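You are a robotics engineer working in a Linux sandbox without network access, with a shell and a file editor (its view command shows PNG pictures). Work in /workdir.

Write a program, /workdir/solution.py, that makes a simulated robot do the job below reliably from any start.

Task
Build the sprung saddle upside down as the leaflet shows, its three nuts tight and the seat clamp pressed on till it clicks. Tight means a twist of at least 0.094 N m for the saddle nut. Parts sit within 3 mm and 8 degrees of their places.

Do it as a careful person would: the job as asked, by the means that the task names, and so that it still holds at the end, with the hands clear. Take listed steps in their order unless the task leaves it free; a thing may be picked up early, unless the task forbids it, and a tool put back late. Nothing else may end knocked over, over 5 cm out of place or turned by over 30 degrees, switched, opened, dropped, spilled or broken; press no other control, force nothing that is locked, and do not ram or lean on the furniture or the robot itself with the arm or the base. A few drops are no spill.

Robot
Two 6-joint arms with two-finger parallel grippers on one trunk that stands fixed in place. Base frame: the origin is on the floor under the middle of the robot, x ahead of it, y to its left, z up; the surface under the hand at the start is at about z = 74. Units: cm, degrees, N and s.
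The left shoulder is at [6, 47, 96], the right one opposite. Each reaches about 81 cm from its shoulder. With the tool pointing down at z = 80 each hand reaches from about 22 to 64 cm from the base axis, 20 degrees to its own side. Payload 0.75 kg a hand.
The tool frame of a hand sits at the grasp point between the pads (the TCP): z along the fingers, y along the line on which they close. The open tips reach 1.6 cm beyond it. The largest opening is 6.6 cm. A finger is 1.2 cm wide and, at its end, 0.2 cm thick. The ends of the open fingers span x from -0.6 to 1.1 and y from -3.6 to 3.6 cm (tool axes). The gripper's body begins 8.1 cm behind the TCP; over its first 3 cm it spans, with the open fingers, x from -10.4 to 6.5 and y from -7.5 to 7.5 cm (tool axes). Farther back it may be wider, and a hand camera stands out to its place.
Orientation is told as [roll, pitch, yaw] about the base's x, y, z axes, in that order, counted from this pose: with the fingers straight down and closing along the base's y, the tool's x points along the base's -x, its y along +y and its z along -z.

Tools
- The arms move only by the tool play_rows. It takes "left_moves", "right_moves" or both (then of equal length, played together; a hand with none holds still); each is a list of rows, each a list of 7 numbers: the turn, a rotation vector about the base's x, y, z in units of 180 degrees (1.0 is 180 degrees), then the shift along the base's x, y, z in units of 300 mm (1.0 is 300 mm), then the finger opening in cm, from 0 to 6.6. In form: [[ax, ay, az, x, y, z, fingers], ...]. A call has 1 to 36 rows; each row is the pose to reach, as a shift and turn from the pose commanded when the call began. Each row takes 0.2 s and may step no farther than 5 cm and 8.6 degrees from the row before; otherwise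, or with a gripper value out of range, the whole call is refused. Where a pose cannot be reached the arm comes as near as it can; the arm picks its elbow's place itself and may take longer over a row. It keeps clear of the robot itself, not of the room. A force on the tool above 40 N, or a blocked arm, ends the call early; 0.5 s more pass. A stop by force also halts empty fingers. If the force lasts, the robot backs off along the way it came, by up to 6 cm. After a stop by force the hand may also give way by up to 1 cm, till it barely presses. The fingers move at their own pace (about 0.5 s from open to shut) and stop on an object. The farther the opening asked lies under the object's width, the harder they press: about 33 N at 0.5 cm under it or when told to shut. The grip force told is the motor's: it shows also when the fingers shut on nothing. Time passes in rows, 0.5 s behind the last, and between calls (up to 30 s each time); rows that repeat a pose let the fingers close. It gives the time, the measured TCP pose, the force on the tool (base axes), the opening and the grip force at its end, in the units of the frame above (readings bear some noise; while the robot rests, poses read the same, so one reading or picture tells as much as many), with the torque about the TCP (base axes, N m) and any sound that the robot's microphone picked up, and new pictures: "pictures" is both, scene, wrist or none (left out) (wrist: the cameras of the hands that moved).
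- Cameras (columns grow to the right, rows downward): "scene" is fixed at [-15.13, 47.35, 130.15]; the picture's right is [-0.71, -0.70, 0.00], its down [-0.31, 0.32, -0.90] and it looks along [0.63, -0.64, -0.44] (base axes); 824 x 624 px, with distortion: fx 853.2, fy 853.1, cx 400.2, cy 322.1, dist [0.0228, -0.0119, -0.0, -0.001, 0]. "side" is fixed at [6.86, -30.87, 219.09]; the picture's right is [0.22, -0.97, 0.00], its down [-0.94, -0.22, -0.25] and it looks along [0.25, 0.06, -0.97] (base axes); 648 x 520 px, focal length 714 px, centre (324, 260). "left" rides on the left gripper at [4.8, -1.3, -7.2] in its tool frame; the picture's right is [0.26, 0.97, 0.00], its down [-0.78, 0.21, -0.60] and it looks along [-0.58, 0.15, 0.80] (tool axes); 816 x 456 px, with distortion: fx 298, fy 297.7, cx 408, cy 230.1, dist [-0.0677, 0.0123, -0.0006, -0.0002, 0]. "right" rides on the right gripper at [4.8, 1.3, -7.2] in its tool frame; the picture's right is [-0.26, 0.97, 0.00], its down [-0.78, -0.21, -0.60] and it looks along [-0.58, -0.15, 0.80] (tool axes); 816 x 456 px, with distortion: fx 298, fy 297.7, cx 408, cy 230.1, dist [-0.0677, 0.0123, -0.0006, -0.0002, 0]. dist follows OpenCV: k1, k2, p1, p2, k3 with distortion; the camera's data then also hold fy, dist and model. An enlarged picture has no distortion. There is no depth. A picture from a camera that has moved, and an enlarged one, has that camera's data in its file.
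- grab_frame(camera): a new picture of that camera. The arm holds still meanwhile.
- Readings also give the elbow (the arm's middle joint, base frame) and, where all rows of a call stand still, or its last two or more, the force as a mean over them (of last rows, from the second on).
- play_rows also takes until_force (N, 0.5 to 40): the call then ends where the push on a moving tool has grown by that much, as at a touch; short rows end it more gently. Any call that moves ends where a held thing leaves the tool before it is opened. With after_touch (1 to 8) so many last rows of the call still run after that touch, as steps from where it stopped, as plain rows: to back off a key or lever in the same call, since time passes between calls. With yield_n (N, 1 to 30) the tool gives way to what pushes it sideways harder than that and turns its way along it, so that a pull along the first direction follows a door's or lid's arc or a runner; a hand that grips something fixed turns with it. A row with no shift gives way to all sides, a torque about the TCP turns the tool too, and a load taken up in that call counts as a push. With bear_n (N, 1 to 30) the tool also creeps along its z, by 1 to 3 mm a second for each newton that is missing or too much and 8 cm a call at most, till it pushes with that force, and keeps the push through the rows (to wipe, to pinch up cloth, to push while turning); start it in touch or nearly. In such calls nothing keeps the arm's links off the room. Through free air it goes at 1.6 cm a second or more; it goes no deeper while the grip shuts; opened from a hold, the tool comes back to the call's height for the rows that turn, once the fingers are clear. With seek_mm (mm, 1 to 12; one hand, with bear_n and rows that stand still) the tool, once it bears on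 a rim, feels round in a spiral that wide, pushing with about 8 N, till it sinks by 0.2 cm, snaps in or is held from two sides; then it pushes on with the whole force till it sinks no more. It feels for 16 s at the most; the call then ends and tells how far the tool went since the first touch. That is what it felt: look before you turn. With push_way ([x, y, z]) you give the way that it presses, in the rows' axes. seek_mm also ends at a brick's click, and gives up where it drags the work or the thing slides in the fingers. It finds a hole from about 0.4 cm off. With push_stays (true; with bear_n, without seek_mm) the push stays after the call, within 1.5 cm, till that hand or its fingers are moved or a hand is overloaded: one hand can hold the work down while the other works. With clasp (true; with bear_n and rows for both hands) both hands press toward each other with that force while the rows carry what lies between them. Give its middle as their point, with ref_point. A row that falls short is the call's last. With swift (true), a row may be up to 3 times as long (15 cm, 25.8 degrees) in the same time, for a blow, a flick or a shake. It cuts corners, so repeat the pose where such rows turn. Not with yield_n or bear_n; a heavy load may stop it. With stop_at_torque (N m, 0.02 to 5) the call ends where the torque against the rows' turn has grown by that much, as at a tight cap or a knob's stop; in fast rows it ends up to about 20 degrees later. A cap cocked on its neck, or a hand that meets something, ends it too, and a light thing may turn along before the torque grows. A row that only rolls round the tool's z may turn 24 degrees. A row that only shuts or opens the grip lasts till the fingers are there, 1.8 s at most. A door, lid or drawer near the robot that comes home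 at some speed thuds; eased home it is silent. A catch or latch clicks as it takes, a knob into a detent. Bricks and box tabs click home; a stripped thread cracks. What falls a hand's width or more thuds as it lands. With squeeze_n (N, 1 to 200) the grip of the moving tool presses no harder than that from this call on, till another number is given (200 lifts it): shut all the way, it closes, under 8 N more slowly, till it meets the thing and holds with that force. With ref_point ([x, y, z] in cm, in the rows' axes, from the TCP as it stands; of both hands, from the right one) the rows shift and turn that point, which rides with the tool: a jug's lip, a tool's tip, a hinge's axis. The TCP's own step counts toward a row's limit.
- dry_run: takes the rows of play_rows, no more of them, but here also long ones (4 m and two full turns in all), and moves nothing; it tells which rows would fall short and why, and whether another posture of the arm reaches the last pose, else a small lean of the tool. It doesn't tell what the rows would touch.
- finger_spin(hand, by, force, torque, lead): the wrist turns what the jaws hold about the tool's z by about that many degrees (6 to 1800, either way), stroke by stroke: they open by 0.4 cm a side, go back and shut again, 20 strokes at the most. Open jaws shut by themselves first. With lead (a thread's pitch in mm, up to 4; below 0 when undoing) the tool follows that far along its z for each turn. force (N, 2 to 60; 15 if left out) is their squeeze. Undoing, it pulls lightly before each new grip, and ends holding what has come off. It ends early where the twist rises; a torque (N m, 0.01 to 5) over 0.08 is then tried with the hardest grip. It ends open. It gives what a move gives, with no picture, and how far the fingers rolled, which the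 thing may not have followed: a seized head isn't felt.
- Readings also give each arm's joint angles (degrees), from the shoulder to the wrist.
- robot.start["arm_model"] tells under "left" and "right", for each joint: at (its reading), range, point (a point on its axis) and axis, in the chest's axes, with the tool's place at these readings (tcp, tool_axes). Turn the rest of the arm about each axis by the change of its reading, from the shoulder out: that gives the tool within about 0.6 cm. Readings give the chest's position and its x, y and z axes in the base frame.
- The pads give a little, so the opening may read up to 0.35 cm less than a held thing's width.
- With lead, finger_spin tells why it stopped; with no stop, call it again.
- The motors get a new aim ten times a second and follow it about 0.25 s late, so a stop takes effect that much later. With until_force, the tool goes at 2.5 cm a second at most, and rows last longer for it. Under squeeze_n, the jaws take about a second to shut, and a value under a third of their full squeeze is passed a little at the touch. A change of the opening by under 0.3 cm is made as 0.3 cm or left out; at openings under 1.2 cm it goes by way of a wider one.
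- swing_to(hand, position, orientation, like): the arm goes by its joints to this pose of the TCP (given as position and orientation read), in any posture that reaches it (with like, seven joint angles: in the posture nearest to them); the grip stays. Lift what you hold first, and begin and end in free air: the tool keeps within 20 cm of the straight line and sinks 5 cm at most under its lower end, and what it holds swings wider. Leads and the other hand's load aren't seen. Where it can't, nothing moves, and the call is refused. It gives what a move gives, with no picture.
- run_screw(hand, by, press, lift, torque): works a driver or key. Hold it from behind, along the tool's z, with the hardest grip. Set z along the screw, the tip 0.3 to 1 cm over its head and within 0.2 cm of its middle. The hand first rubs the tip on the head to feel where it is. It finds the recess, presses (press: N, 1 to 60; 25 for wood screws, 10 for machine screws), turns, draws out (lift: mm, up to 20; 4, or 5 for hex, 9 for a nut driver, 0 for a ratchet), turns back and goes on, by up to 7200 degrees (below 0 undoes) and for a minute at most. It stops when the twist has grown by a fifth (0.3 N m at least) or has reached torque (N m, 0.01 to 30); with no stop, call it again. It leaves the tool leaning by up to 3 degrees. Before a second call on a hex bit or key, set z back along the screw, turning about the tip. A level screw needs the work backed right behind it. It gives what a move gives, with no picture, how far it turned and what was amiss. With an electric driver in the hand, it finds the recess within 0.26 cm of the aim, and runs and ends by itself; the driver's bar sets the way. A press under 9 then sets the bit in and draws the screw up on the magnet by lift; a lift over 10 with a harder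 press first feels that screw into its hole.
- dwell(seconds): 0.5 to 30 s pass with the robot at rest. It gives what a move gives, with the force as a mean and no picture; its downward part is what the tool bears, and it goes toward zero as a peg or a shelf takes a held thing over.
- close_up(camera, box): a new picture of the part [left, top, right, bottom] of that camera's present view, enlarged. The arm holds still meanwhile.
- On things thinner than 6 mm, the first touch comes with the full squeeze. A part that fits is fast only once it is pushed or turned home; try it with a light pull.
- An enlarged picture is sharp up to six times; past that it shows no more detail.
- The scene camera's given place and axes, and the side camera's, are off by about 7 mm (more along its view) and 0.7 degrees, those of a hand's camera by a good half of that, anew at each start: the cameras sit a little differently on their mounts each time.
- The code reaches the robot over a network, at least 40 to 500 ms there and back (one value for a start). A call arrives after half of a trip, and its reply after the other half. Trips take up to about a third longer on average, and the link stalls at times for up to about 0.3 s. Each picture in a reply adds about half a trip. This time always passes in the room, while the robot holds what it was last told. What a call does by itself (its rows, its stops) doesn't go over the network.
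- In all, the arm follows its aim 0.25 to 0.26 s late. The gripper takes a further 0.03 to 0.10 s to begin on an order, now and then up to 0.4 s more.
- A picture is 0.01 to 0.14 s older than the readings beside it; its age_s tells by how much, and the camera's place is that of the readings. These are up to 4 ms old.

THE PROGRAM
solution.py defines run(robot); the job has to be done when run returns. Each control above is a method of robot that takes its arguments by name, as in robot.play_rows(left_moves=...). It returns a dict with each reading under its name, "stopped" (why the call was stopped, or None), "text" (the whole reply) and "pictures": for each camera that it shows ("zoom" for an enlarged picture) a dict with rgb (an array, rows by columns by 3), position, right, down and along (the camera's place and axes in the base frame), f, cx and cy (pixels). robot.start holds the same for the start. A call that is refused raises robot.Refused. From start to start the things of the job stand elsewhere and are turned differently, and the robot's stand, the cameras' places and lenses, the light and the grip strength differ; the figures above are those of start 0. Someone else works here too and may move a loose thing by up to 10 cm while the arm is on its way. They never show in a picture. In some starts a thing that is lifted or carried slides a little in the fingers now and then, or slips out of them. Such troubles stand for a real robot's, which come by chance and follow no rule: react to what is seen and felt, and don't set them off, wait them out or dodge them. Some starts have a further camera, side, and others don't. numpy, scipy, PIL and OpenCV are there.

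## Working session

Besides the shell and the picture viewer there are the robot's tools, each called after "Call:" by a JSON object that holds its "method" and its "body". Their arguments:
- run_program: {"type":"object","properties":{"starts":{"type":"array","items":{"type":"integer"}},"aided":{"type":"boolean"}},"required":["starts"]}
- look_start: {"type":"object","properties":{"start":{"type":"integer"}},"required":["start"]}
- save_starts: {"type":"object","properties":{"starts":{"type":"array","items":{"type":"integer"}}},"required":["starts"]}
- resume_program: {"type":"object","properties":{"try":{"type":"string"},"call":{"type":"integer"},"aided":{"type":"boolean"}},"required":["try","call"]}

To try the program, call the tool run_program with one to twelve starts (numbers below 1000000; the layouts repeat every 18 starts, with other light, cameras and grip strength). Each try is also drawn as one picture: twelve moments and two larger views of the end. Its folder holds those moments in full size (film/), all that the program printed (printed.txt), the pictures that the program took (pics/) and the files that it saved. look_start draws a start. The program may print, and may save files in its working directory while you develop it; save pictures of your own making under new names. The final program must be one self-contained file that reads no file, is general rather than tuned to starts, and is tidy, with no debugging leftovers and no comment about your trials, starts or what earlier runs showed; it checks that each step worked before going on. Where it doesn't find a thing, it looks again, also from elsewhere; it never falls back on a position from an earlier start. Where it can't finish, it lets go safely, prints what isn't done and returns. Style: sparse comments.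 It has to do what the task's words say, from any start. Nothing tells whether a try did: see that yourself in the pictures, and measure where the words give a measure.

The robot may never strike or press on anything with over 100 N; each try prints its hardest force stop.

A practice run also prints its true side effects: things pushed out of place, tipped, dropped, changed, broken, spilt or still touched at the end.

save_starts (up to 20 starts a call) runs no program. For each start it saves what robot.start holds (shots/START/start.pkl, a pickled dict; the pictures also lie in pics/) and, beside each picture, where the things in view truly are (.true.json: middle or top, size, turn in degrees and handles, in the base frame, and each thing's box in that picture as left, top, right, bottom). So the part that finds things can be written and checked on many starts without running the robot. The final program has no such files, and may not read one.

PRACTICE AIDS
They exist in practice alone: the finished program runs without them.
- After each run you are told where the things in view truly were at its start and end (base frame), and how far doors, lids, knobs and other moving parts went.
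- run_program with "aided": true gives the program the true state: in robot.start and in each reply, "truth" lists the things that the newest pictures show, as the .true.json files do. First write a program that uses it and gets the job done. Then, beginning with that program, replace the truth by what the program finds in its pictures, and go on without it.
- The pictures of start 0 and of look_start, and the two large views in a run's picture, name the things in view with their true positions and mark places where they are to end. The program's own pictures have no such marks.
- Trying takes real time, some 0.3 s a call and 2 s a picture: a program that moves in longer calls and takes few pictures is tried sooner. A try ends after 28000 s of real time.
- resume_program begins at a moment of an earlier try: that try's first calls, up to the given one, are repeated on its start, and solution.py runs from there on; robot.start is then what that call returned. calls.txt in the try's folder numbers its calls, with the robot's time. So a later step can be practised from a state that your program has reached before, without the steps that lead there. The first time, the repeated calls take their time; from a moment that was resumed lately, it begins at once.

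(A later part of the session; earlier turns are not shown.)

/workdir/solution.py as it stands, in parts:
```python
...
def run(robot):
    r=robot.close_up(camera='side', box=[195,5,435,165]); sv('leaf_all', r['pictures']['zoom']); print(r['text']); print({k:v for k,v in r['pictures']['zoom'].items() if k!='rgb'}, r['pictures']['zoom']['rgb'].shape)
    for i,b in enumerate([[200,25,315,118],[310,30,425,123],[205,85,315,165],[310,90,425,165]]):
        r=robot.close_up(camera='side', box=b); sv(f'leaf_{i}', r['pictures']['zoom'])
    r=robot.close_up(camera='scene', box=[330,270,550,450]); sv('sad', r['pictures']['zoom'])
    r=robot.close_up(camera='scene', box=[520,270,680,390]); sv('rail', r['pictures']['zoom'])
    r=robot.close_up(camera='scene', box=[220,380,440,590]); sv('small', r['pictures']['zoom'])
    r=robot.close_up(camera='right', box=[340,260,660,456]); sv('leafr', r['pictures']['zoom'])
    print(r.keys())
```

View /tmp/l.png

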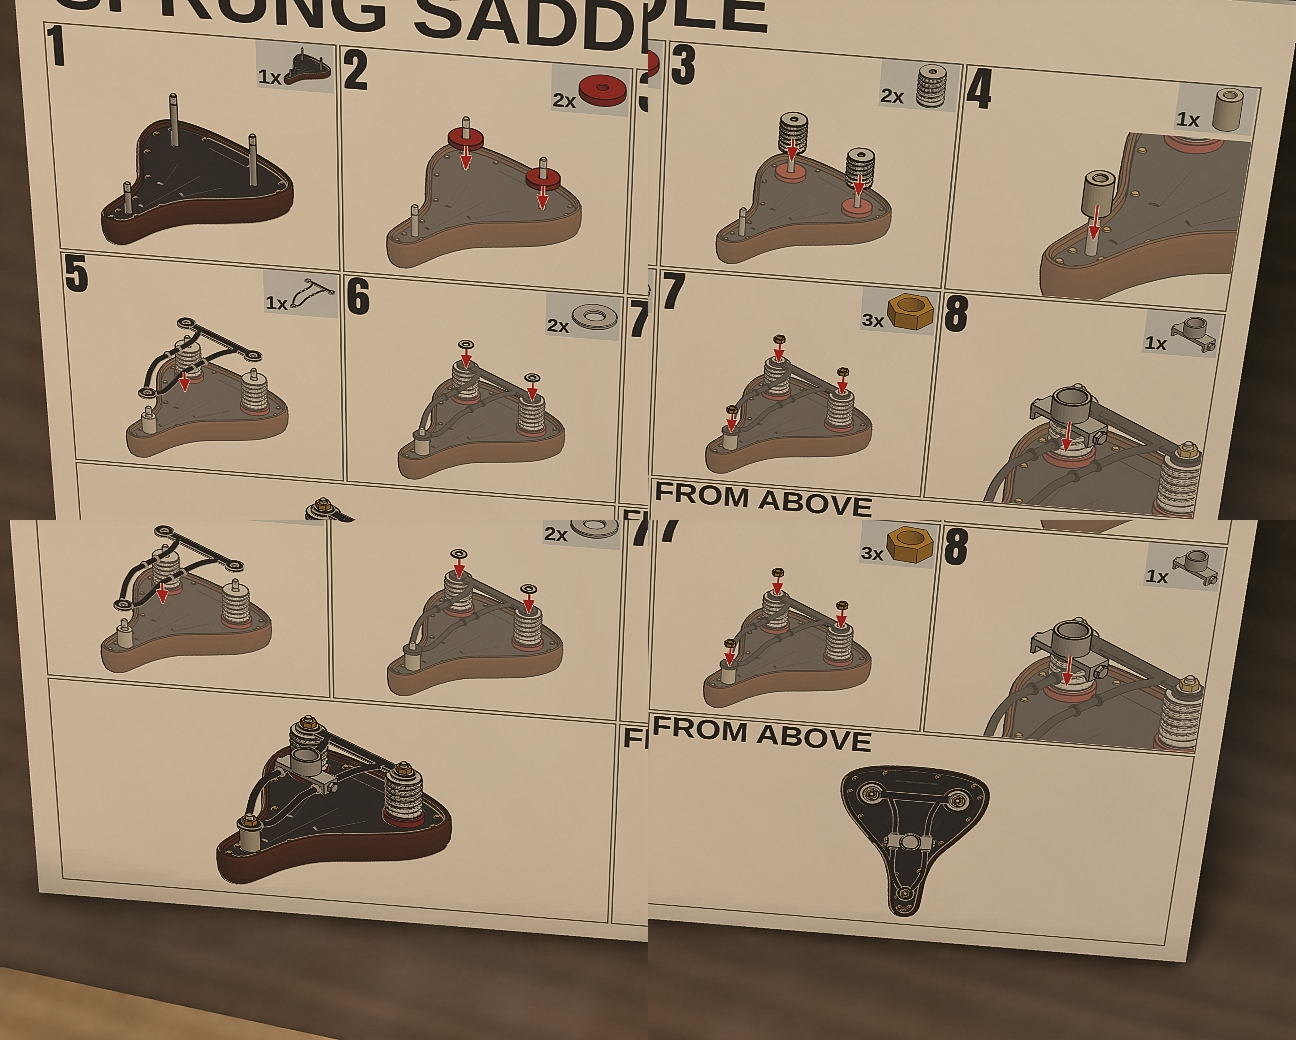

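View /tmp/m.png

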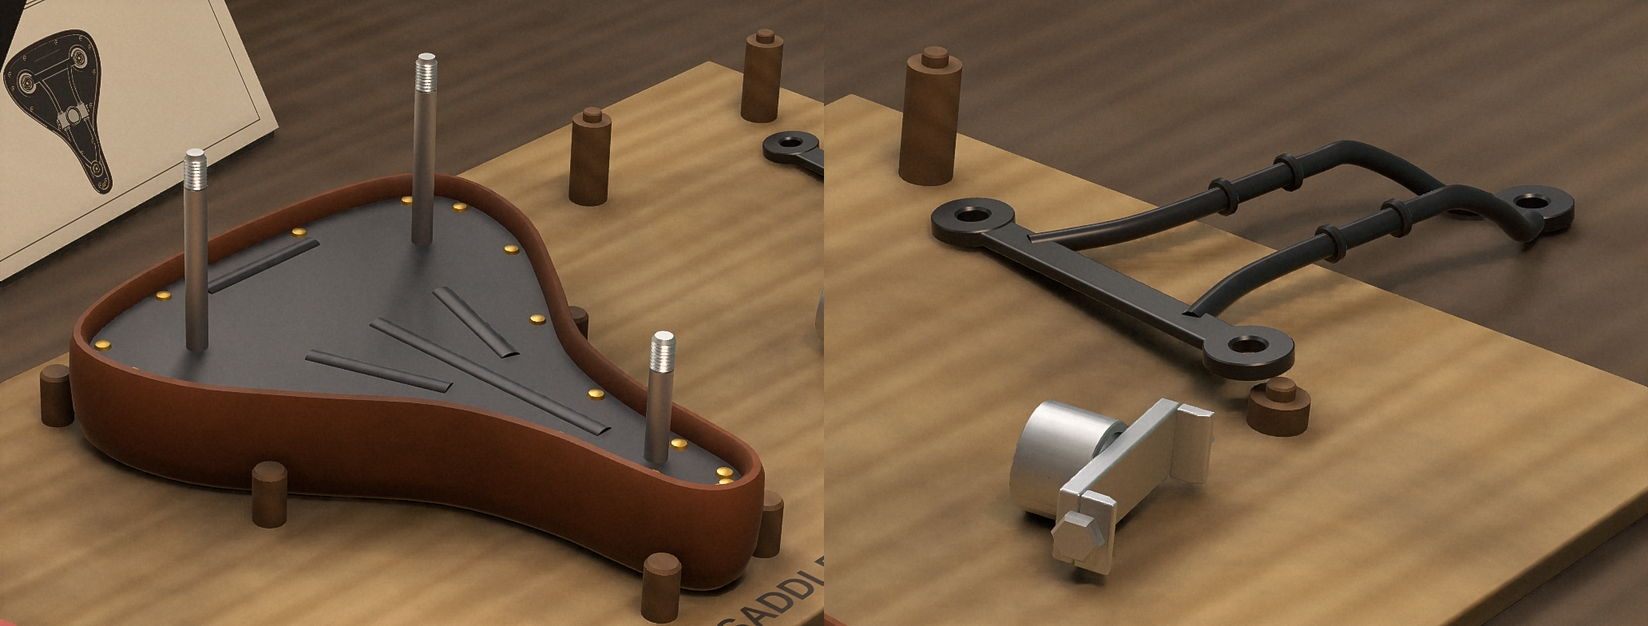

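View /workdir/runs/002_start0/small.png

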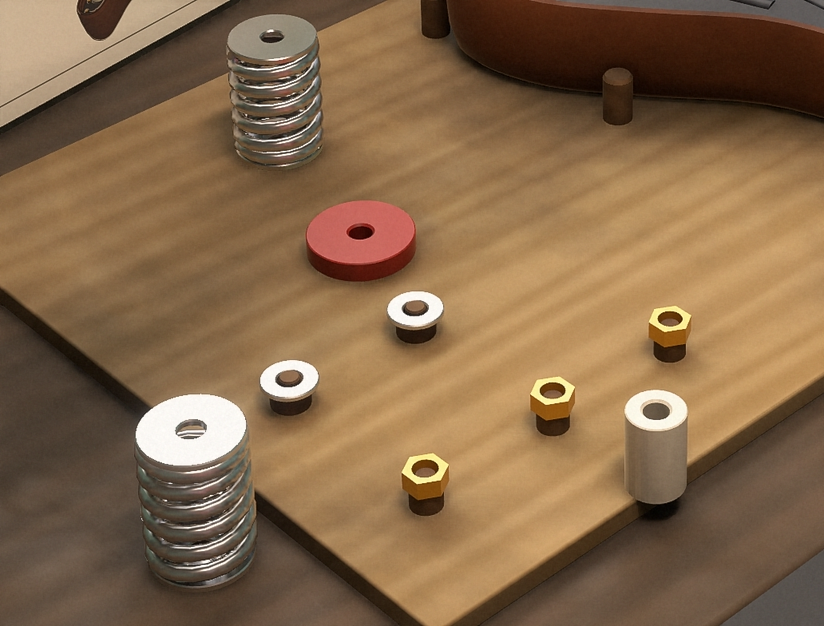

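```bash
cd /workdir; cat > /tmp/a.py <<'E'
import pickle, cv2, numpy as np
for cam in ['scene','side','left','right']:
    ims=[]
    for i in range(18):
        s=pickle.load(open(f'shots/{i}/start.pkl','rb'))
        p=s['pictures'][cam]; im=p['rgb'][:,:,::-1]
        print(i,cam,im.shape,p['position'],p['along'],p['f'],p['cx'],p['cy'],p.get('dist'),p.get('model'))
        sc=min(520/im.shape[1],390/im.shape[0]); im=cv2.resize(im,None,fx=sc,fy=sc,interpolation=cv2.INTER_AREA)
        c=np.zeros((390,520,3),np.uint8); c[:im.shape[0],:im.shape[1]]=im[:390,:520]; cv2.putText(c,str(i),(5,20),0,0.7,(0,255,255),2); ims.append(c)
    for k in range(2):
        cv2.imwrite(f'/tmp/{cam}{k}.png',np.vstack([np.hstack(ims[9*k+3*j:9*k+3*j+3]) for j in range(3)]))
E
python3 /tmp/a.py
```

```text
0 scene (624, 824, 3) [-15.13  47.35 130.15] [ 0.6285 -0.638  -0.4448] 853.2 400.2 322.1 [ 0.0228 -0.0119 -0.     -0.001   0.    ] radial
1 scene (624, 824, 3) [ 20.4   70.09 129.05] [ 0.1825 -0.8105 -0.5566] 845.2 400.2 322.1 [ 0.0228 -0.0119 -0.     -0.001   0.    ] radial
2 scene (624, 824, 3) [ 10.7   55.89 151.08] [ 0.2741 -0.6358 -0.7216] 847.2 400.2 322.1 [ 0.0228 -0.0119 -0.     -0.001   0.    ] radial
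3 scene (624, 824, 3) [ 98.55  34.31 145.46] [-0.6289 -0.3365 -0.7009] 677.9 400.2 322.1 [ 0.0228 -0.0119 -0.     -0.001   0.    ] radial
4 scene (624, 824, 3) [ 13.44  73.68 109.51] [ 0.2936 -0.9098 -0.2933] 853.2 400.2 322.1 [ 0.0228 -0.0119 -0.     -0.001   0.    ] radial
5 scene (624, 824, 3) [ 74.1   28.78 159.83] [-0.3443 -0.4348 -0.8321] 680.6 400.2 322.1 [ 0.0228 -0.0119 -0.     -0.001   0.    ] radial
6 scene (624, 824, 3) [-26.25  52.96 112.84] [ 0.7187 -0.6294 -0.2955] 853.2 400.2 322.1 [ 0.0228 -0.0119 -0.     -0.001   0.    ] radial
7 scene (624, 824, 3) [ 11.68  73.2  114.31] [ 0.3459 -0.8877 -0.3039] 781.9 400.2 322.1 [ 0.0228 -0.0119 -0.     -0.001   0.    ] radial
8 scene (624, 824, 3) [ -2.86 -78.47 137.02] [ 0.4869  0.6597 -0.5724] 763.7 400.2 322.1 [ 0.0228 -0.0119 -0.     -0.001   0.    ] radial
9 scene (624, 824, 3) [ 25.18  62.16 135.01] [ 0.1372 -0.7769 -0.6145] 815.1 400.2 322.1 [ 0.0228 -0.0119 -0.     -0.001   0.    ] radial
10 scene (624, 824, 3) [  6.89  71.8  118.54] [ 0.2765 -0.893  -0.3553] 828.3 400.2 322.1 [ 0.0228 -0.0119 -0.     -0.001   0.    ] radial
11 scene (624, 824, 3) [-24.86  44.45 106.95] [ 0.7716 -0.6069 -0.1907] 754.9 400.2 322.1 [ 0.0228 -0.0119 -0.     -0.001   0.    ] radial
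12 scene (624, 824, 3) [  7.81 -76.95 157.89] [ 0.3559  0.5383 -0.764 ] 841.9 400.2 322.1 [ 0.0228 -0.0119 -0.     -0.001   0.    ] radial
13 scene (624, 824, 3) [  6.07  71.42 116.75] [ 0.3812 -0.8394 -0.3874] 853.2 400.2 322.1 [ 0.0228 -0.0119 -0.     -0.001   0.    ] radial
14 scene (624, 824, 3) [103.35 -42.55 144.8 ] [-0.6644  0.3557 -0.6573] 749.4 400.2 322.1 [ 0.0228 -0.0119 -0.     -0.001   0.    ] radial
15 scene (624, 824, 3) [ 20.73  75.35 108.91] [ 0.1326 -0.9577 -0.2555] 821.6 400.2 322.1 [ 0.0228 -0.0119 -0.     -0.001   0.    ] radial
16 scene (624, 824, 3) [-16.13  52.67 121.43] [ 0.6201 -0.7005 -0.3532] 853.2 400.2 322.1 [ 0.0228 -0.0119 -0.     -0.001   0.    ] radial
17 scene (624, 824, 3) [-22.84  41.49 135.8 ] [ 0.6674 -0.5215 -0.5316] 822.4 400.2 322.1 [ 0.0228 -0.0119 -0.     -0.001   0.    ] radial
0 side (520, 648, 3) [  6.86 -30.87 219.09] [ 0.248   0.0568 -0.9671] 714.3 324.0 260.0 None None
1 side (520, 648, 3) [-16.55 -26.7  212.49] [ 0.3892  0.1292 -0.9121] 714.3 324.0 260.0 None None
2 side (520, 648, 3) [ 15.43 -15.31 183.01] [ 0.2541  0.0927 -0.9627] 590.5 324.0 260.0 None None
3 side (520, 648, 3) [ -9.78  11.04 209.47] [ 0.3335 -0.0686 -0.9403] 714.3 324.0 260.0 None None
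4 side (520, 648, 3) [ 15.35   1.39 182.8 ] [ 0.2355 -0.0403 -0.971 ] 441.9 324.0 260.0 None None
5 side (520, 648, 3) [  6.21 -11.18 181.43] [ 0.2924 -0.0405 -0.9554] 617.8 324.0 260.0 None None
6 side (520, 648, 3) [ 38.56  73.3  112.79] [-0.1093 -0.9278 -0.3568] 676.9 324.0 260.0 None None
7 side (520, 648, 3) [ -4.28 -34.54 212.13] [ 0.3757  0.1691 -0.9112] 714.3 324.0 260.0 None None
8 side (520, 648, 3) [ 28.87 -25.02 179.88] [ 0.1497  0.1158 -0.9819] 579.1 324.0 260.0 None None
9 side (520, 648, 3) [ 12.88   3.19 177.12] [ 0.2735 -0.0724 -0.9591] 583.1 324.0 260.0 None None
10 side (520, 648, 3) [  8.73 -16.83 186.19] [ 0.2011 -0.0029 -0.9796] 705.6 324.0 260.0 None None
11 side (520, 648, 3) [ 51.98 -20.8  181.7 ] [-0.0916  0.1295 -0.9873] 449.4 324.0 260.0 None None
12 side (520, 648, 3) [ 67.07 -10.1  179.31] [-0.3015 -0.0943 -0.9488] 604.8 324.0 260.0 None None
13 side (520, 648, 3) [ 20.27 -15.77 180.52] [ 0.2178  0.1338 -0.9668] 581.2 324.0 260.0 None None
14 side (520, 648, 3) [ 14.32 -28.12 182.54] [ 0.2969  0.2119 -0.9311] 624.1 324.0 260.0 None None
15 side (520, 648, 3) [ -1.64  -3.37 180.23] [ 0.3217 -0.068  -0.9444] 659.3 324.0 260.0 None None
16 side (520, 648, 3) [ -9.39 -26.01 216.43] [ 0.3144  0.023  -0.949 ] 714.3 324.0 260.0 None None
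17 side (520, 648, 3) [  4.21 -15.26 177.17] [ 0.3499  0.0496 -0.9355] 659.0 324.0 260.0 None None
0 left (456, 816, 3) [ 28.32  11.38 110.99] [ 0.5706  0.1586 -0.8057] 298.0 408.0 230.1 [-0.0677  0.0123 -0.0006 -0.0002  0.    ] radial
1 left (456, 816, 3) [ 23.48   5.03 111.72] [ 0.573   0.1603 -0.8037] 298.0 408.0 230.1 [-0.0677  0.0123 -0.0006 -0.0002  0.    ] radial
2 left (456, 816, 3) [ 25.49  17.19 116.63] [ 0.5694  0.1579 -0.8067] 298.0 408.0 230.1 [-0.0677  0.0123 -0.0006 -0.0002  0.    ] radial
3 left (456, 816, 3) [ 27.58  34.53 112.87] [ 0.5704  0.1561 -0.8064] 298.0 408.0 230.1 [-0.0677  0.0123 -0.0006 -0.0002  0.    ] radial
4 left (456, 816, 3) [ 28.09  11.88 112.82] [ 0.5715  0.1598 -0.8049] 298.0 408.0 230.1 [-0.0677  0.0123 -0.0006 -0.0002  0.    ] radial
5 left (456, 816, 3) [ 27.91  12.26 112.55] [ 0.5699  0.1599 -0.806 ] 298.0 408.0 230.1 [-0.0677  0.0123 -0.0006 -0.0002  0.    ] radial
6 left (456, 816, 3) [ 27.15  14.07 109.75] [ 0.5715  0.1598 -0.8049] 298.0 408.0 230.1 [-0.0677  0.0123 -0.0006 -0.0002  0.    ] radial
7 left (456, 816, 3) [ 28.12  11.91 111.42] [ 0.5717  0.1594 -0.8048] 298.0 408.0 230.1 [-0.0677  0.0123 -0.0006 -0.0002  0.    ] radial
8 left (456, 816, 3) [ 27.96  12.21 107.98] [ 0.5724  0.1602 -0.8042] 298.0 408.0 230.1 [-0.0677  0.0123 -0.0006 -0.0002  0.    ] radial
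9 left (456, 816, 3) [ 31.28  19.94 113.52] [ 0.5681  0.1589 -0.8075] 298.0 408.0 230.1 [-0.0677  0.0123 -0.0006 -0.0002  0.    ] radial
10 left (456, 816, 3) [ 28.08  11.81 110.3 ] [ 0.571   0.1563 -0.8059] 298.0 408.0 230.1 [-0.0677  0.0123 -0.0006 -0.0002  0.    ] radial
11 left (456, 816, 3) [ 22.73   7.86 114.55] [ 0.5722  0.1614 -0.8041] 298.0 408.0 230.1 [-0.0677  0.0123 -0.0006 -0.0002  0.    ] radial
12 left (456, 816, 3) [ 28.37  11.28 107.03] [ 0.5702  0.1612 -0.8055] 298.0 408.0 230.1 [-0.0677  0.0123 -0.0006 -0.0002  0.    ] radial
13 left (456, 816, 3) [ 24.38  18.91 117.52] [ 0.573   0.1576 -0.8043] 298.0 408.0 230.1 [-0.0677  0.0123 -0.0006 -0.0002  0.    ] radial
14 left (456, 816, 3) [ 27.03  14.2  110.27] [ 0.5703  0.1599 -0.8057] 298.0 408.0 230.1 [-0.0677  0.0123 -0.0006 -0.0002  0.    ] radial
15 left (456, 816, 3) [ 26.28  15.79 116.4 ] [ 0.571   0.16   -0.8051] 298.0 408.0 230.1 [-0.0677  0.0123 -0.0006 -0.0002  0.    ] radial
16 left (456, 816, 3) [ 27.88  12.49 108.13] [ 0.57    0.1589 -0.8062] 298.0 408.0 230.1 [-0.0677  0.0123 -0.0006 -0.0002  0.    ] radial
17 left (456, 816, 3) [ 25.53  17.1  114.7 ] [ 0.5702  0.1573 -0.8063] 298.0 408.0 230.1 [-0.0677  0.0123 -0.0006 -0.0002  0.    ] radial
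0 right (456, 816, 3) [ 26.33 -15.53 113.76] [ 0.5729 -0.1616 -0.8036] 298.0 408.0 230.1 [-0.0677  0.0123 -0.0006 -0.0002  0.    ] radial
1 right (456, 816, 3) [ 30.34 -21.42 114.83] [ 0.5725 -0.1551 -0.8051] 298.0 408.0 230.1 [-0.0677  0.0123 -0.0006 -0.0002  0.    ] radial
2 right (456, 816, 3) [ 30.14  -3.69 104.59] [ 0.5697 -0.1623 -0.8056] 298.0 408.0 230.1 [-0.0677  0.0123 -0.0006 -0.0002  0.    ] radial
3 right (456, 816, 3) [ 30.48   1.38 104.51] [ 0.5713 -0.1594 -0.8052] 298.0 408.0 230.1 [-0.0677  0.0123 -0.0006 -0.0002  0.    ] radial
4 right (456, 816, 3) [ 27.14 -14.08 111.57] [ 0.5707 -0.1588 -0.8056] 298.0 408.0 230.1 [-0.0677  0.0123 -0.0006 -0.0002  0.    ] radial
5 right (456, 816, 3) [ 36.71 -23.22 109.45] [ 0.5678 -0.153  -0.8089] 298.0 408.0 230.1 [-0.0677  0.0123 -0.0006 -0.0002  0.    ] radial
6 right (456, 816, 3) [ 27.54 -13.08 108.41] [ 0.5744 -0.1588 -0.8031] 298.0 408.0 230.1 [-0.0677  0.0123 -0.0006 -0.0002  0.    ] radial
7 right (456, 816, 3) [ 27.76 -12.64 112.18] [ 0.5711 -0.1611 -0.8048] 298.0 408.0 230.1 [-0.0677  0.0123 -0.0006 -0.0002  0.    ] radial
8 right (456, 816, 3) [ 28.53 -10.82 112.19] [ 0.5713 -0.1588 -0.8052] 298.0 408.0 230.1 [-0.0677  0.0123 -0.0006 -0.0002  0.    ] radial
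9 right (456, 816, 3) [ 27.67 -12.8  112.91] [ 0.5714 -0.1611 -0.8047] 298.0 408.0 230.1 [-0.0677  0.0123 -0.0006 -0.0002  0.    ] radial
10 right (456, 816, 3) [ 33.49 -15.47 104.63] [ 0.5717 -0.1619 -0.8043] 298.0 408.0 230.1 [-0.0677  0.0123 -0.0006 -0.0002  0.    ] radial
11 right (456, 816, 3) [ 27.97 -12.21 108.97] [ 0.5711 -0.1596 -0.8052] 298.0 408.0 230.1 [-0.0677  0.0123 -0.0006 -0.0002  0.    ] radial
12 right (456, 816, 3) [ 25.92 -16.28 116.87] [ 0.5704 -0.1585 -0.8059] 298.0 408.0 230.1 [-0.0677  0.0123 -0.0006 -0.0002  0.    ] radial
13 right (456, 816, 3) [ 29.13  -8.43 108.15] [ 0.5719 -0.1609 -0.8044] 298.0 408.0 230.1 [-0.0677  0.0123 -0.0006 -0.0002  0.    ] radial
14 right (456, 816, 3) [ 29.64  -7.28 106.64] [ 0.5711 -0.1613 -0.8049] 298.0 408.0 230.1 [-0.0677  0.0123 -0.0006 -0.0002  0.    ] radial
15 right (456, 816, 3) [ 22.41  -8.65 113.76] [ 0.5741 -0.1569 -0.8036] 298.0 408.0 230.1 [-0.0677  0.0123 -0.0006 -0.0002  0.    ] radial
16 right (456, 816, 3) [ 30.9  -20.71 112.21] [ 0.573  -0.1561 -0.8045] 298.0 408.0 230.1 [-0.0677  0.0123 -0.0006 -0.0002  0.    ] radial
17 right (456, 816, 3) [ 29.48  -7.13 104.68] [ 0.5722 -0.1608 -0.8042] 298.0 408.0 230.1 [-0.0677  0.0123 -0.0006 -0.0002  0.    ] radial
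```

View /tmp/scene0.png

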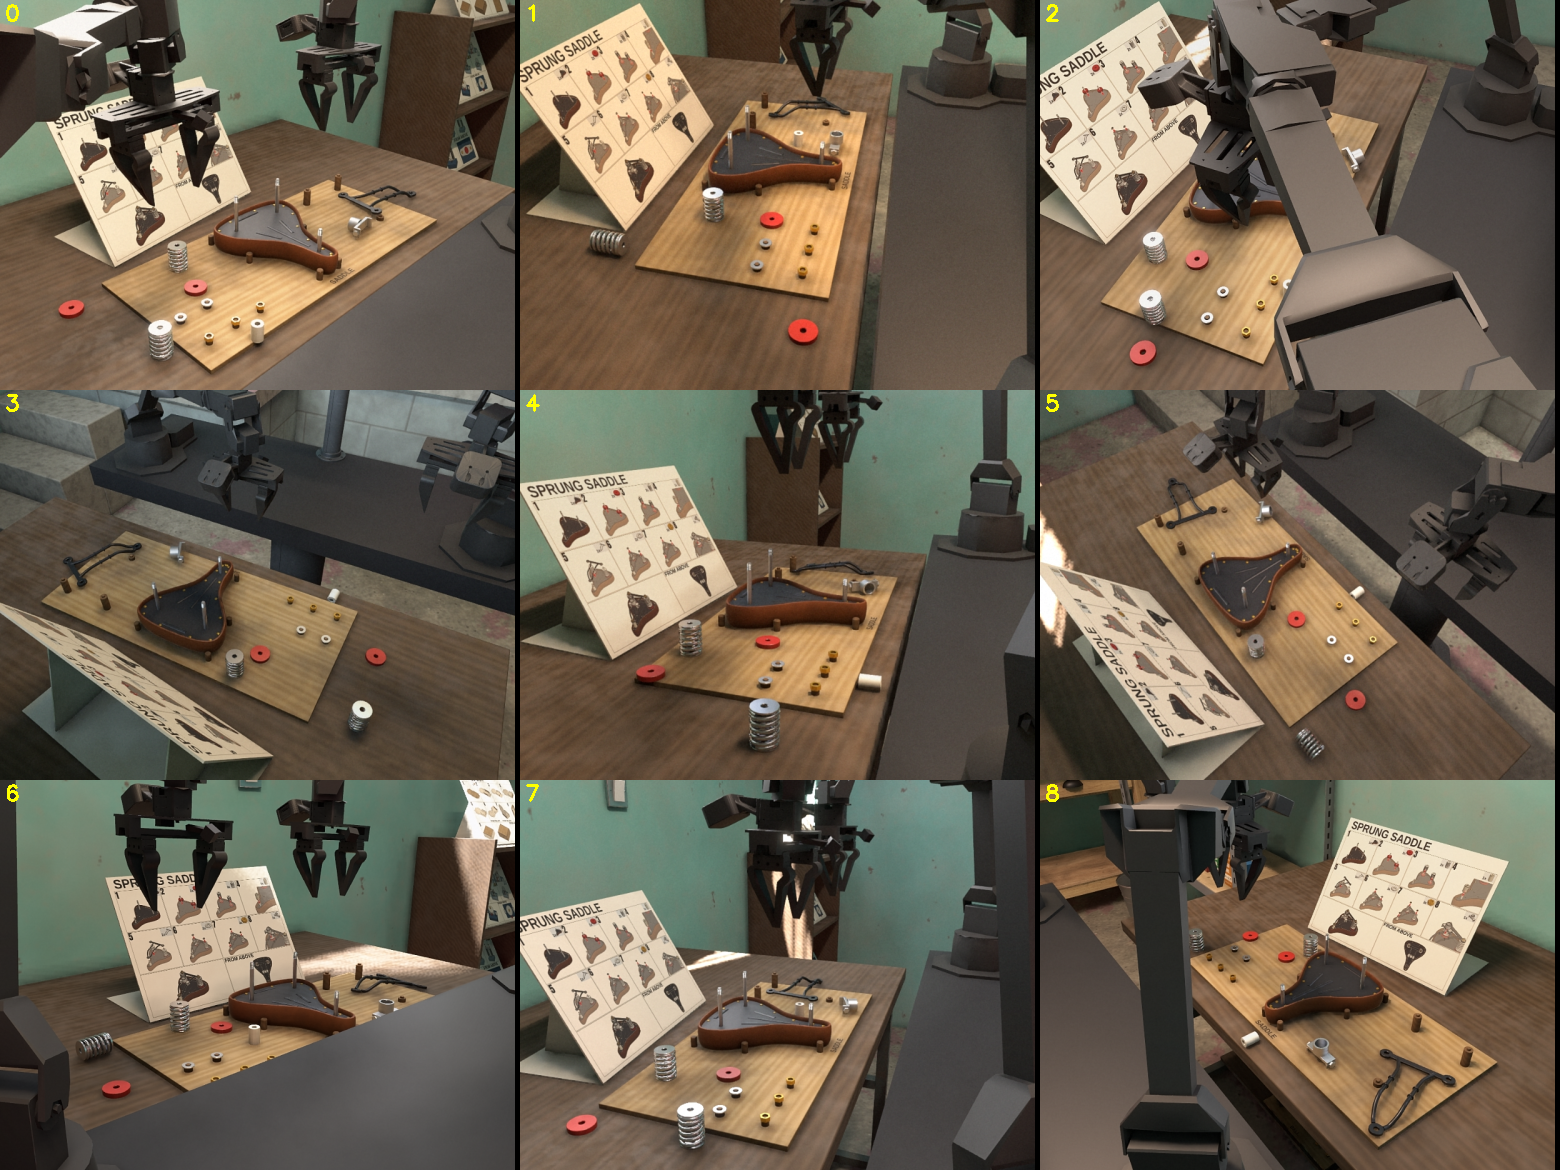

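View /tmp/scene1.png

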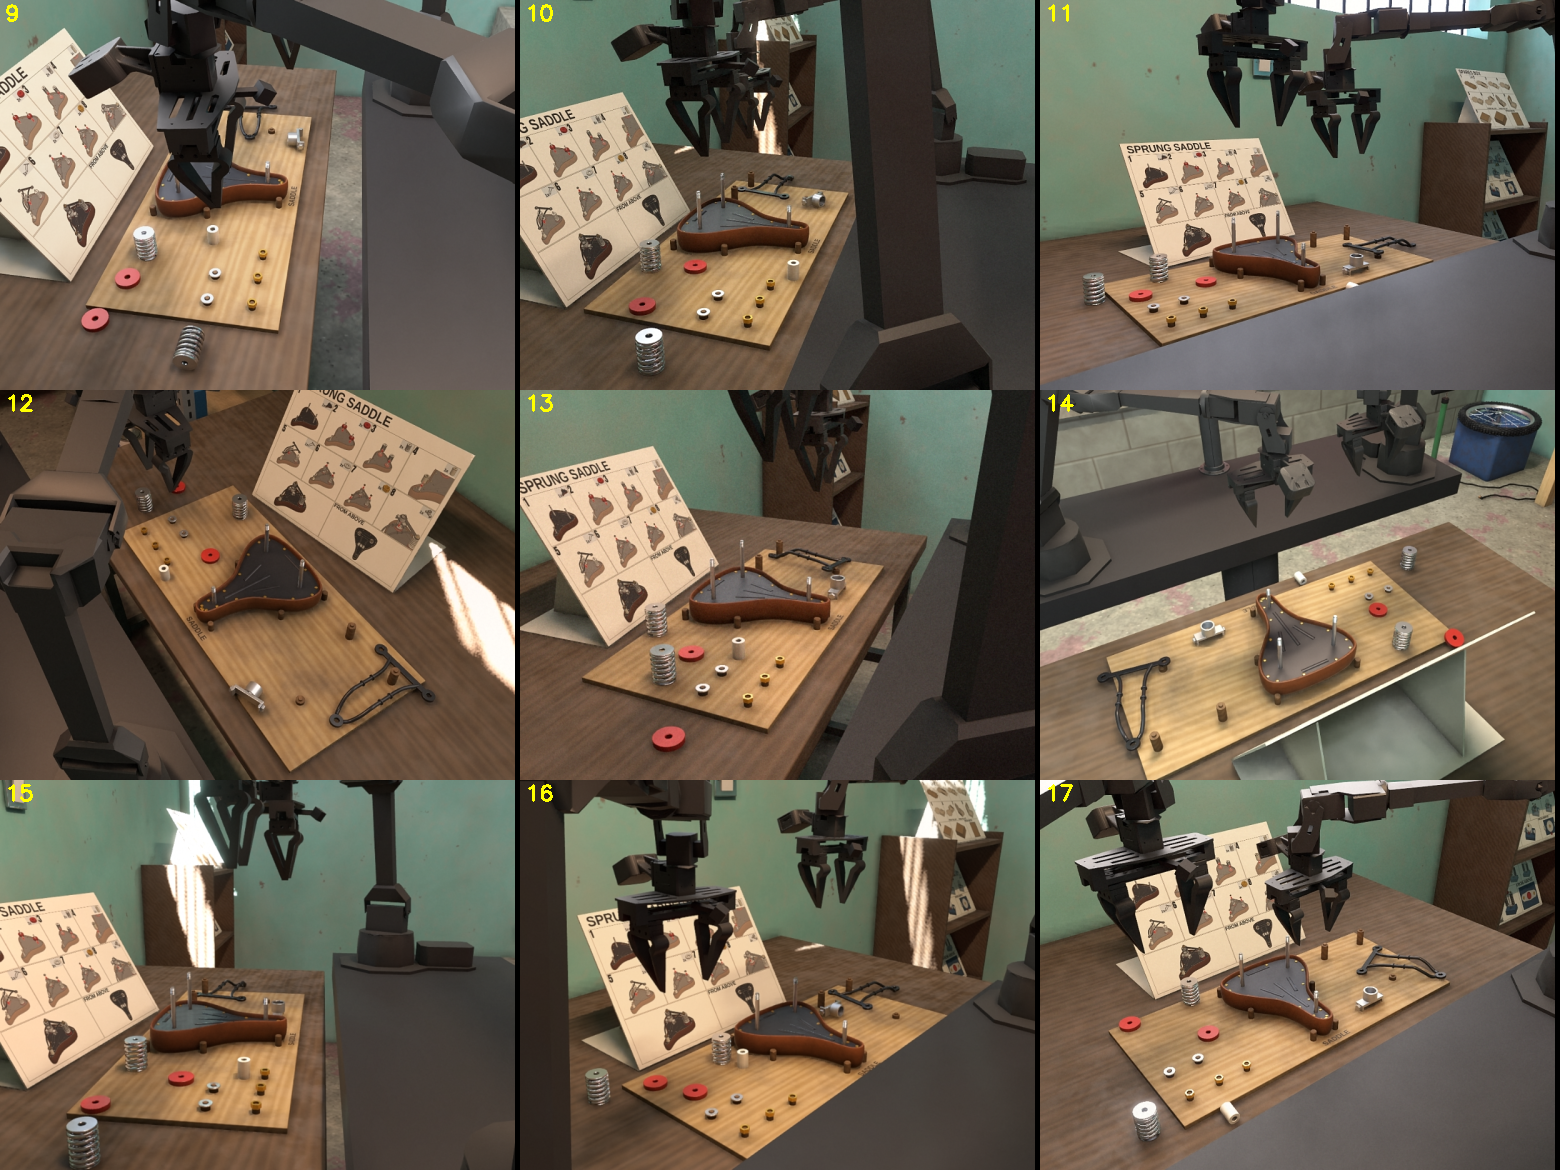

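View /tmp/side0.png

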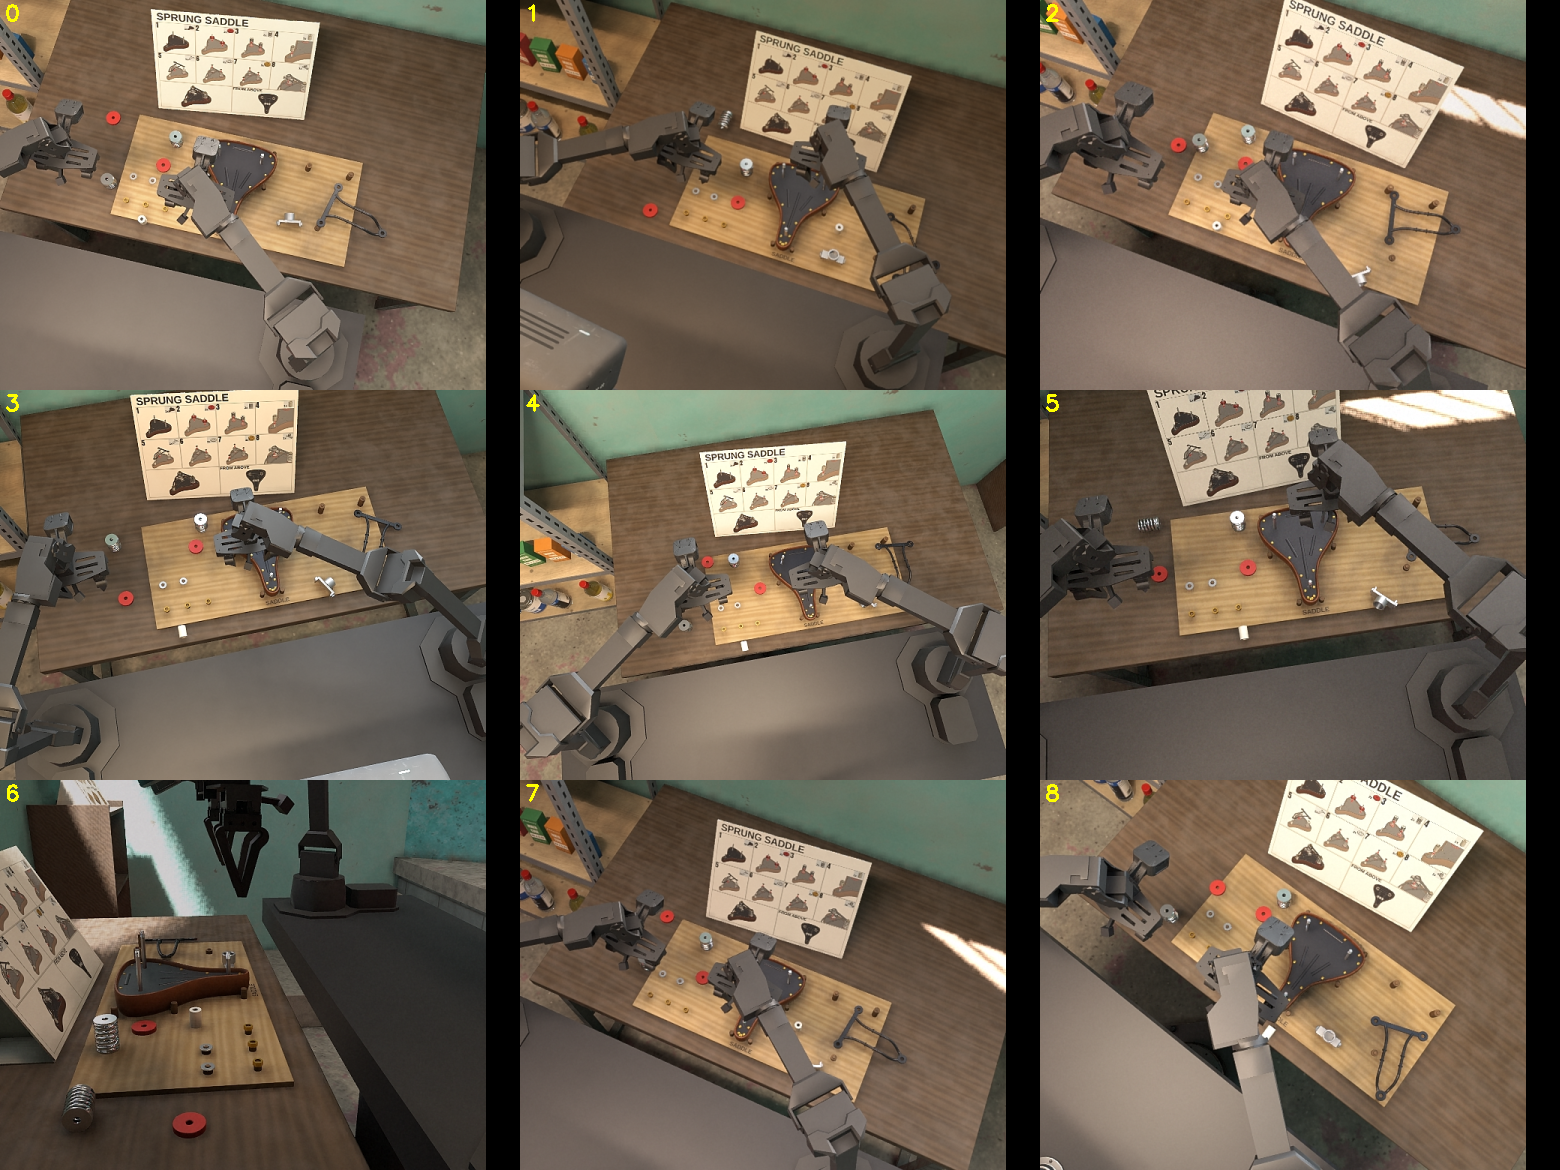

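View /tmp/right0.png

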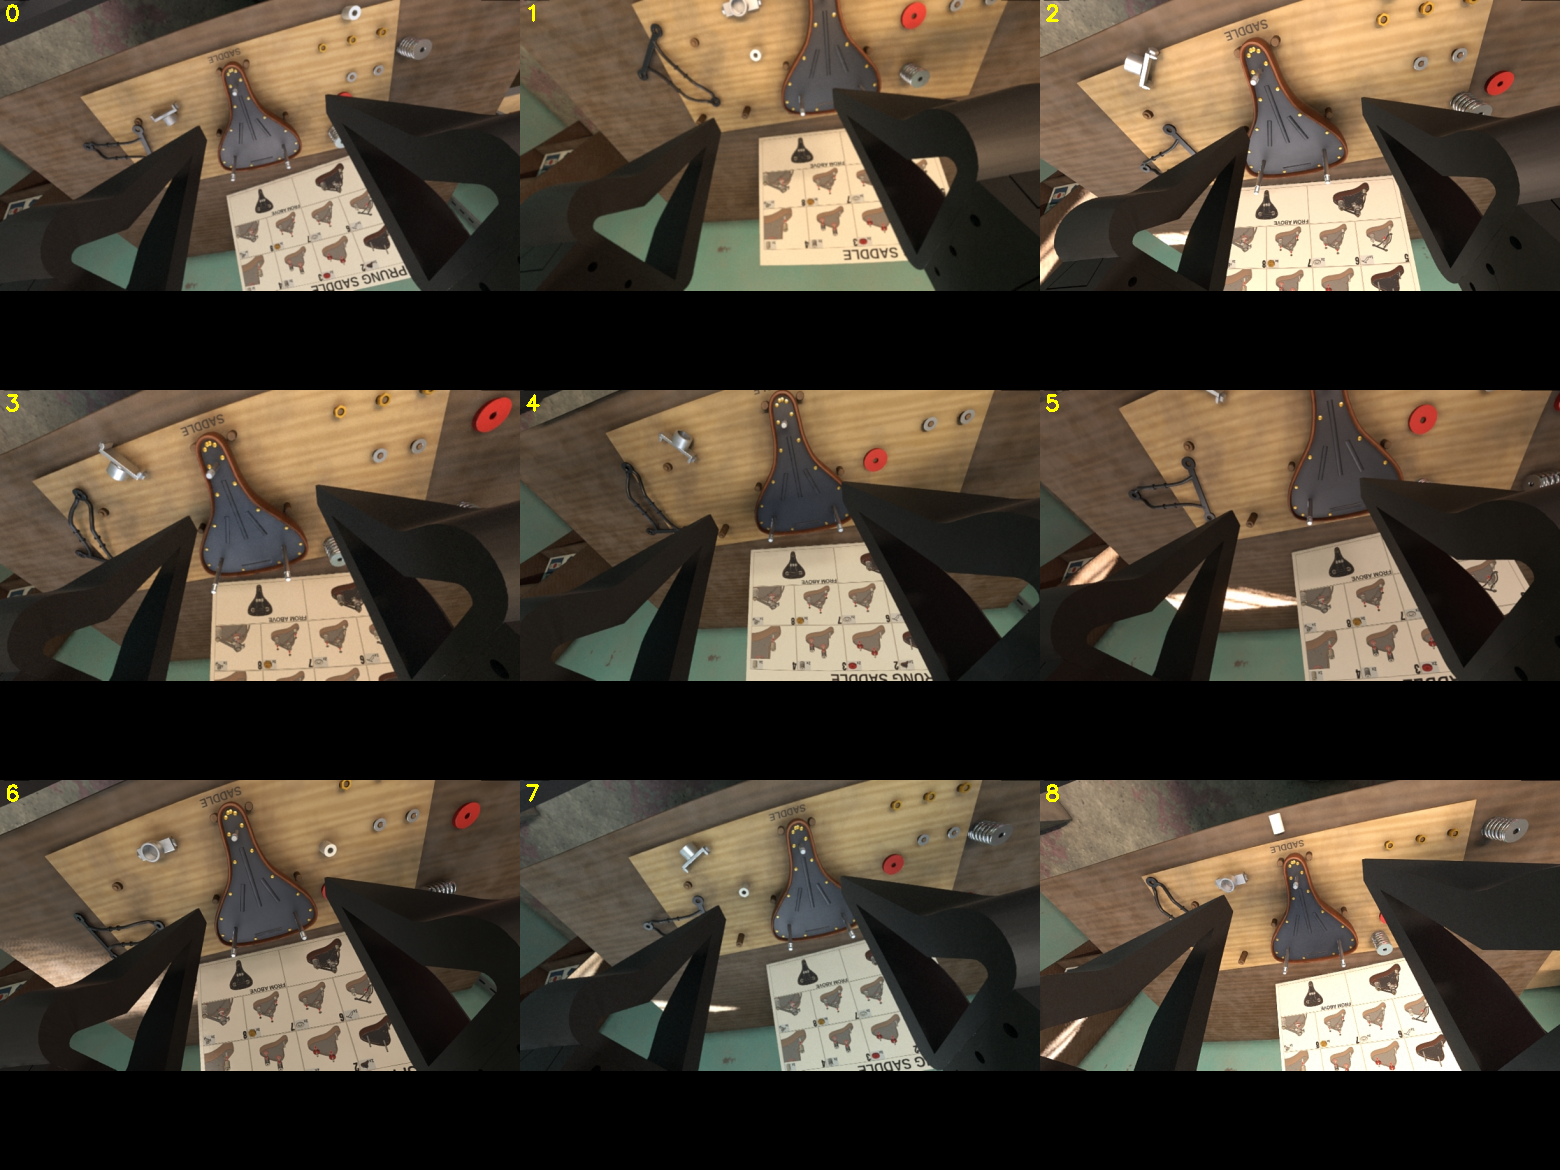

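```bash
cd /workdir; cat > /tmp/a.py <<'E'
import json, numpy as np
def cam(f):
    return json.load(open(f))
def bp(c,u,v,z):
    d=np.array(c['along'])+np.array(c['right'])*(u-c['cx'])/c['f']+np.array(c['down'])*(v-c['cy'])/c['f']
    p=np.array(c['position']); return p+d*(z-p[2])/d[2]
c=cam('runs/002_start0/pics/006_zoom.json'); print(c)
print(bp(c,196,152,86.1),bp(c,427,57,86.1))
for z in (82.5,83,83.5): print(bp(c,663,336,z))
c=cam('runs/002_start0/pics/008_zoom.json')
for u,v in [(425,464),(552,387),(670,316)]: print(bp(c,u,v,76.3))
E
python3 /tmp/a.py; cat runs/002_start0/printed.txt | head; python3 -c "
import cv2,scipy,numpy;print(cv2.__version__,scipy.__version__,numpy.__version__)"; which gcc g++ cc; python3 -c "import matplotlib" ; python3 -c "import mujoco"; python3 -c "import numba"
```

```text
{'position': [-15.13, 47.35, 130.15], 'right': [-0.7124, -0.7018, 0.0], 'down': [-0.3122, 0.3169, -0.8956], 'along': [0.6285, -0.638, -0.4448], 'f': 2968.2, 'cx': 273.4, 'cy': 181.1, 'age_s': 0.082}
[ 50.55182162 -15.57061896  86.1       ] [ 50.25884438 -27.00112931  86.1       ]
[ 35.15299645 -21.82475546  82.5       ]
[ 34.62536794 -21.09889234  83.        ]
[ 34.09773944 -20.37302922  83.5       ]
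[33.62702557  6.68937874 76.3       ]
[33.49542936  1.23629766 76.3       ]
[33.34198246 -4.23745155 76.3       ]
2.70 times; it has an f, cx and cy of its own
{'position': array([  6.86, -30.87, 219.09]), 'right': array([ 0.2231, -0.9748,  0.    ]), 'down': array([-0.9427, -0.2158, -0.2544]), 'along': array([ 0.248 ,  0.0568, -0.9671]), 'f': 1928.7, 'cx': 348.3, 'cy': 702.0, 'age_s': 0.081} (520, 648, 3)
dict_keys(['stopped', 'text', '2.11 times; it has an f, cx and cy of its own', 'pictures'])
4.12.0 1.16.1 2.3.5which: no gcc in (/usr/local/sbin:/usr/local/bin:/usr/sbin:/usr/bin:/sbin:/bin)
which: no g++ in (/usr/local/sbin:/usr/local/bin:/usr/sbin:/usr/bin:/sbin:/bin)
which: no cc in (/usr/local/sbin:/usr/local/bin:/usr/sbin:/usr/bin:/sbin:/bin)
Traceback (most recent call last):
  File "<string>", line 1, in <module>
    import matplotlib
ModuleNotFoundError: No module named 'matplotlib'
Traceback (most recent call last):
  File "<string>", line 1, in <module>
    import numba
ModuleNotFoundError: No module named 'numba'
```

```bash
mkdir -p /workdir/dev; cd /workdir; cat > dev/x0.py <<'E'
import numpy as np, pickle, cv2, time, os
from scipy.spatial.transform import Rotation as Rot
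R0=np.diag([-1.,1,-1])
def rpy(r,p,y): return Rot.from_euler('xyz',[r,p,y],degrees=True).as_matrix()@R0
class X:
    def __init__(s,robot):
        s.r=robot; s.last=robot.start; s.log=[]
        s.cmd={h:[np.array(s.last[h+'_position'],float),rpy(*s.last[h+'_orientation']),6.6] for h in('left','right')}
        s.keep('start',robot.start)
    def keep(s,tag,r,**k):
        d={a:b for a,b in r.items() if a!='pictures'}
        d['pictures']={c:dict(p,rgb=cv2.imencode('.png',p['rgb'])[1]) for c,p in (r.get('pictures') or {}).items()}
        s.log.append(dict(tag=tag,r=d,cmd={h:[np.copy(x) for x in v] for h,v in s.cmd.items()},**k))
        if 'left_position' in r: s.last=r
    def save(s): pickle.dump(s.log,open('log.pkl','wb'))
    def rows(s,h,poses,tag='',**kw):
        p0,Q0,_=s.cmd[h]
        rows=[[*(Rot.from_matrix(Q@Q0.T).as_rotvec()/np.pi),*((np.array(p)-p0)/30),o] for p,Q,o in poses]
        r=s.r.play_rows(**{h+'_moves':[[float(x) for x in w] for w in rows]},**kw)
        s.cmd[h]=[np.array(poses[-1][0],float),poses[-1][1],poses[-1][2]]
        s.keep(tag,r,hand=h); return r
    def go(s,h,p=None,Q=None,o=None,hold=2,step=3.0,tag='',**kw):
        p0,Q0,o0=s.cmd[h]
        p=p0 if p is None else np.array(p,float); Q=Q0 if Q is None else Q; o=o0 if o is None else o
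        w=Rot.from_matrix(Q@Q0.T).as_rotvec()
        n=max(1,int(np.ceil(max(np.linalg.norm(p-p0)/step,np.degrees(np.linalg.norm(w))/8))))
        P=[(p0+(p-p0)*i/n,Rot.from_rotvec(w*i/n).as_matrix()@Q0,o) for i in range(1,n+1)]+[(p,Q,o)]*hold
        while len(P)>36: s.rows(h,P[:30]); P=P[30:]
        return s.rows(h,P,tag=tag,**kw)
    def pic(s,cam,tag=''):
        r=s.r.grab_frame(camera=cam); s.keep(tag,r,hand=cam); return r['pictures'][cam]
    def zoom(s,cam,box,tag=''):
        r=s.r.close_up(camera=cam,box=box); s.keep(tag,r,hand=cam); return r['pictures']['zoom']
    def show(s,h):
        r=s.last; p=np.array(r[h+'_position']); Q=rpy(*r[h+'_orientation'])
        print(h,'t',r['t'],'p',p,'err',np.round(p-s.cmd[h][0],2),np.round(np.degrees(Rot.from_matrix(Q@s.cmd[h][1].T).as_rotvec()),1),'q',r[h+'_joint angles'],'F',r[h+'_ft_force'],'o',r[h+'_opening'],r[h+'_finger_force'],r['stopped'])
E
cat > solution.py <<'E'
import sys,os,time; sys.path.insert(0,'/workdir/dev')
from x0 import *
def run(robot):
    print(os.getcwd(), os.cpu_count(), [a for a in dir(robot) if a[0]!='_'])
    x=X(robot); t0=time.time()
    r=x.go('left',[30,30,104],rpy(0,0,0)); x.show('left'); print(r['text']); print(time.time()-t0)
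    h='right'
    for o in (6.6,4,2,0):
        x.go(h,[38,-21,100],rpy(0,0,0),o,hold=4); x.show(h); x.pic(h,'open'); print(time.time()-t0)
    for p,a in [([42,-21,96],(0,0,0)),([50,-21,96],(0,0,0)),([42,-21,96],(0,25,0)),([42,-21,96],(0,0,45)),([42,-21,96],(0,0,90)),([42,-21,96],(0,0,-45)),([42,-21,96],(0,0,-90)),([42,-21,96],(0,0,0)),([40,-38,92],(0,20,0)),([42,-52,92],(0,20,0)),([42,-52,92],(0,20,-60)),([36,-2,92],(0,0,0)),([42,-21,100],(0,0,0))]:
        r=x.go(h,p,rpy(*a),0); x.show(h); x.pic(h,'view')
    print(time.time()-t0)
    print(robot.dry_run(right_moves=[[0,0,0,0.5,0.5,0,0],[0,0,0,0.6,0.6,0,0]]))
    x.save()
E
```

```text
(no output)
```

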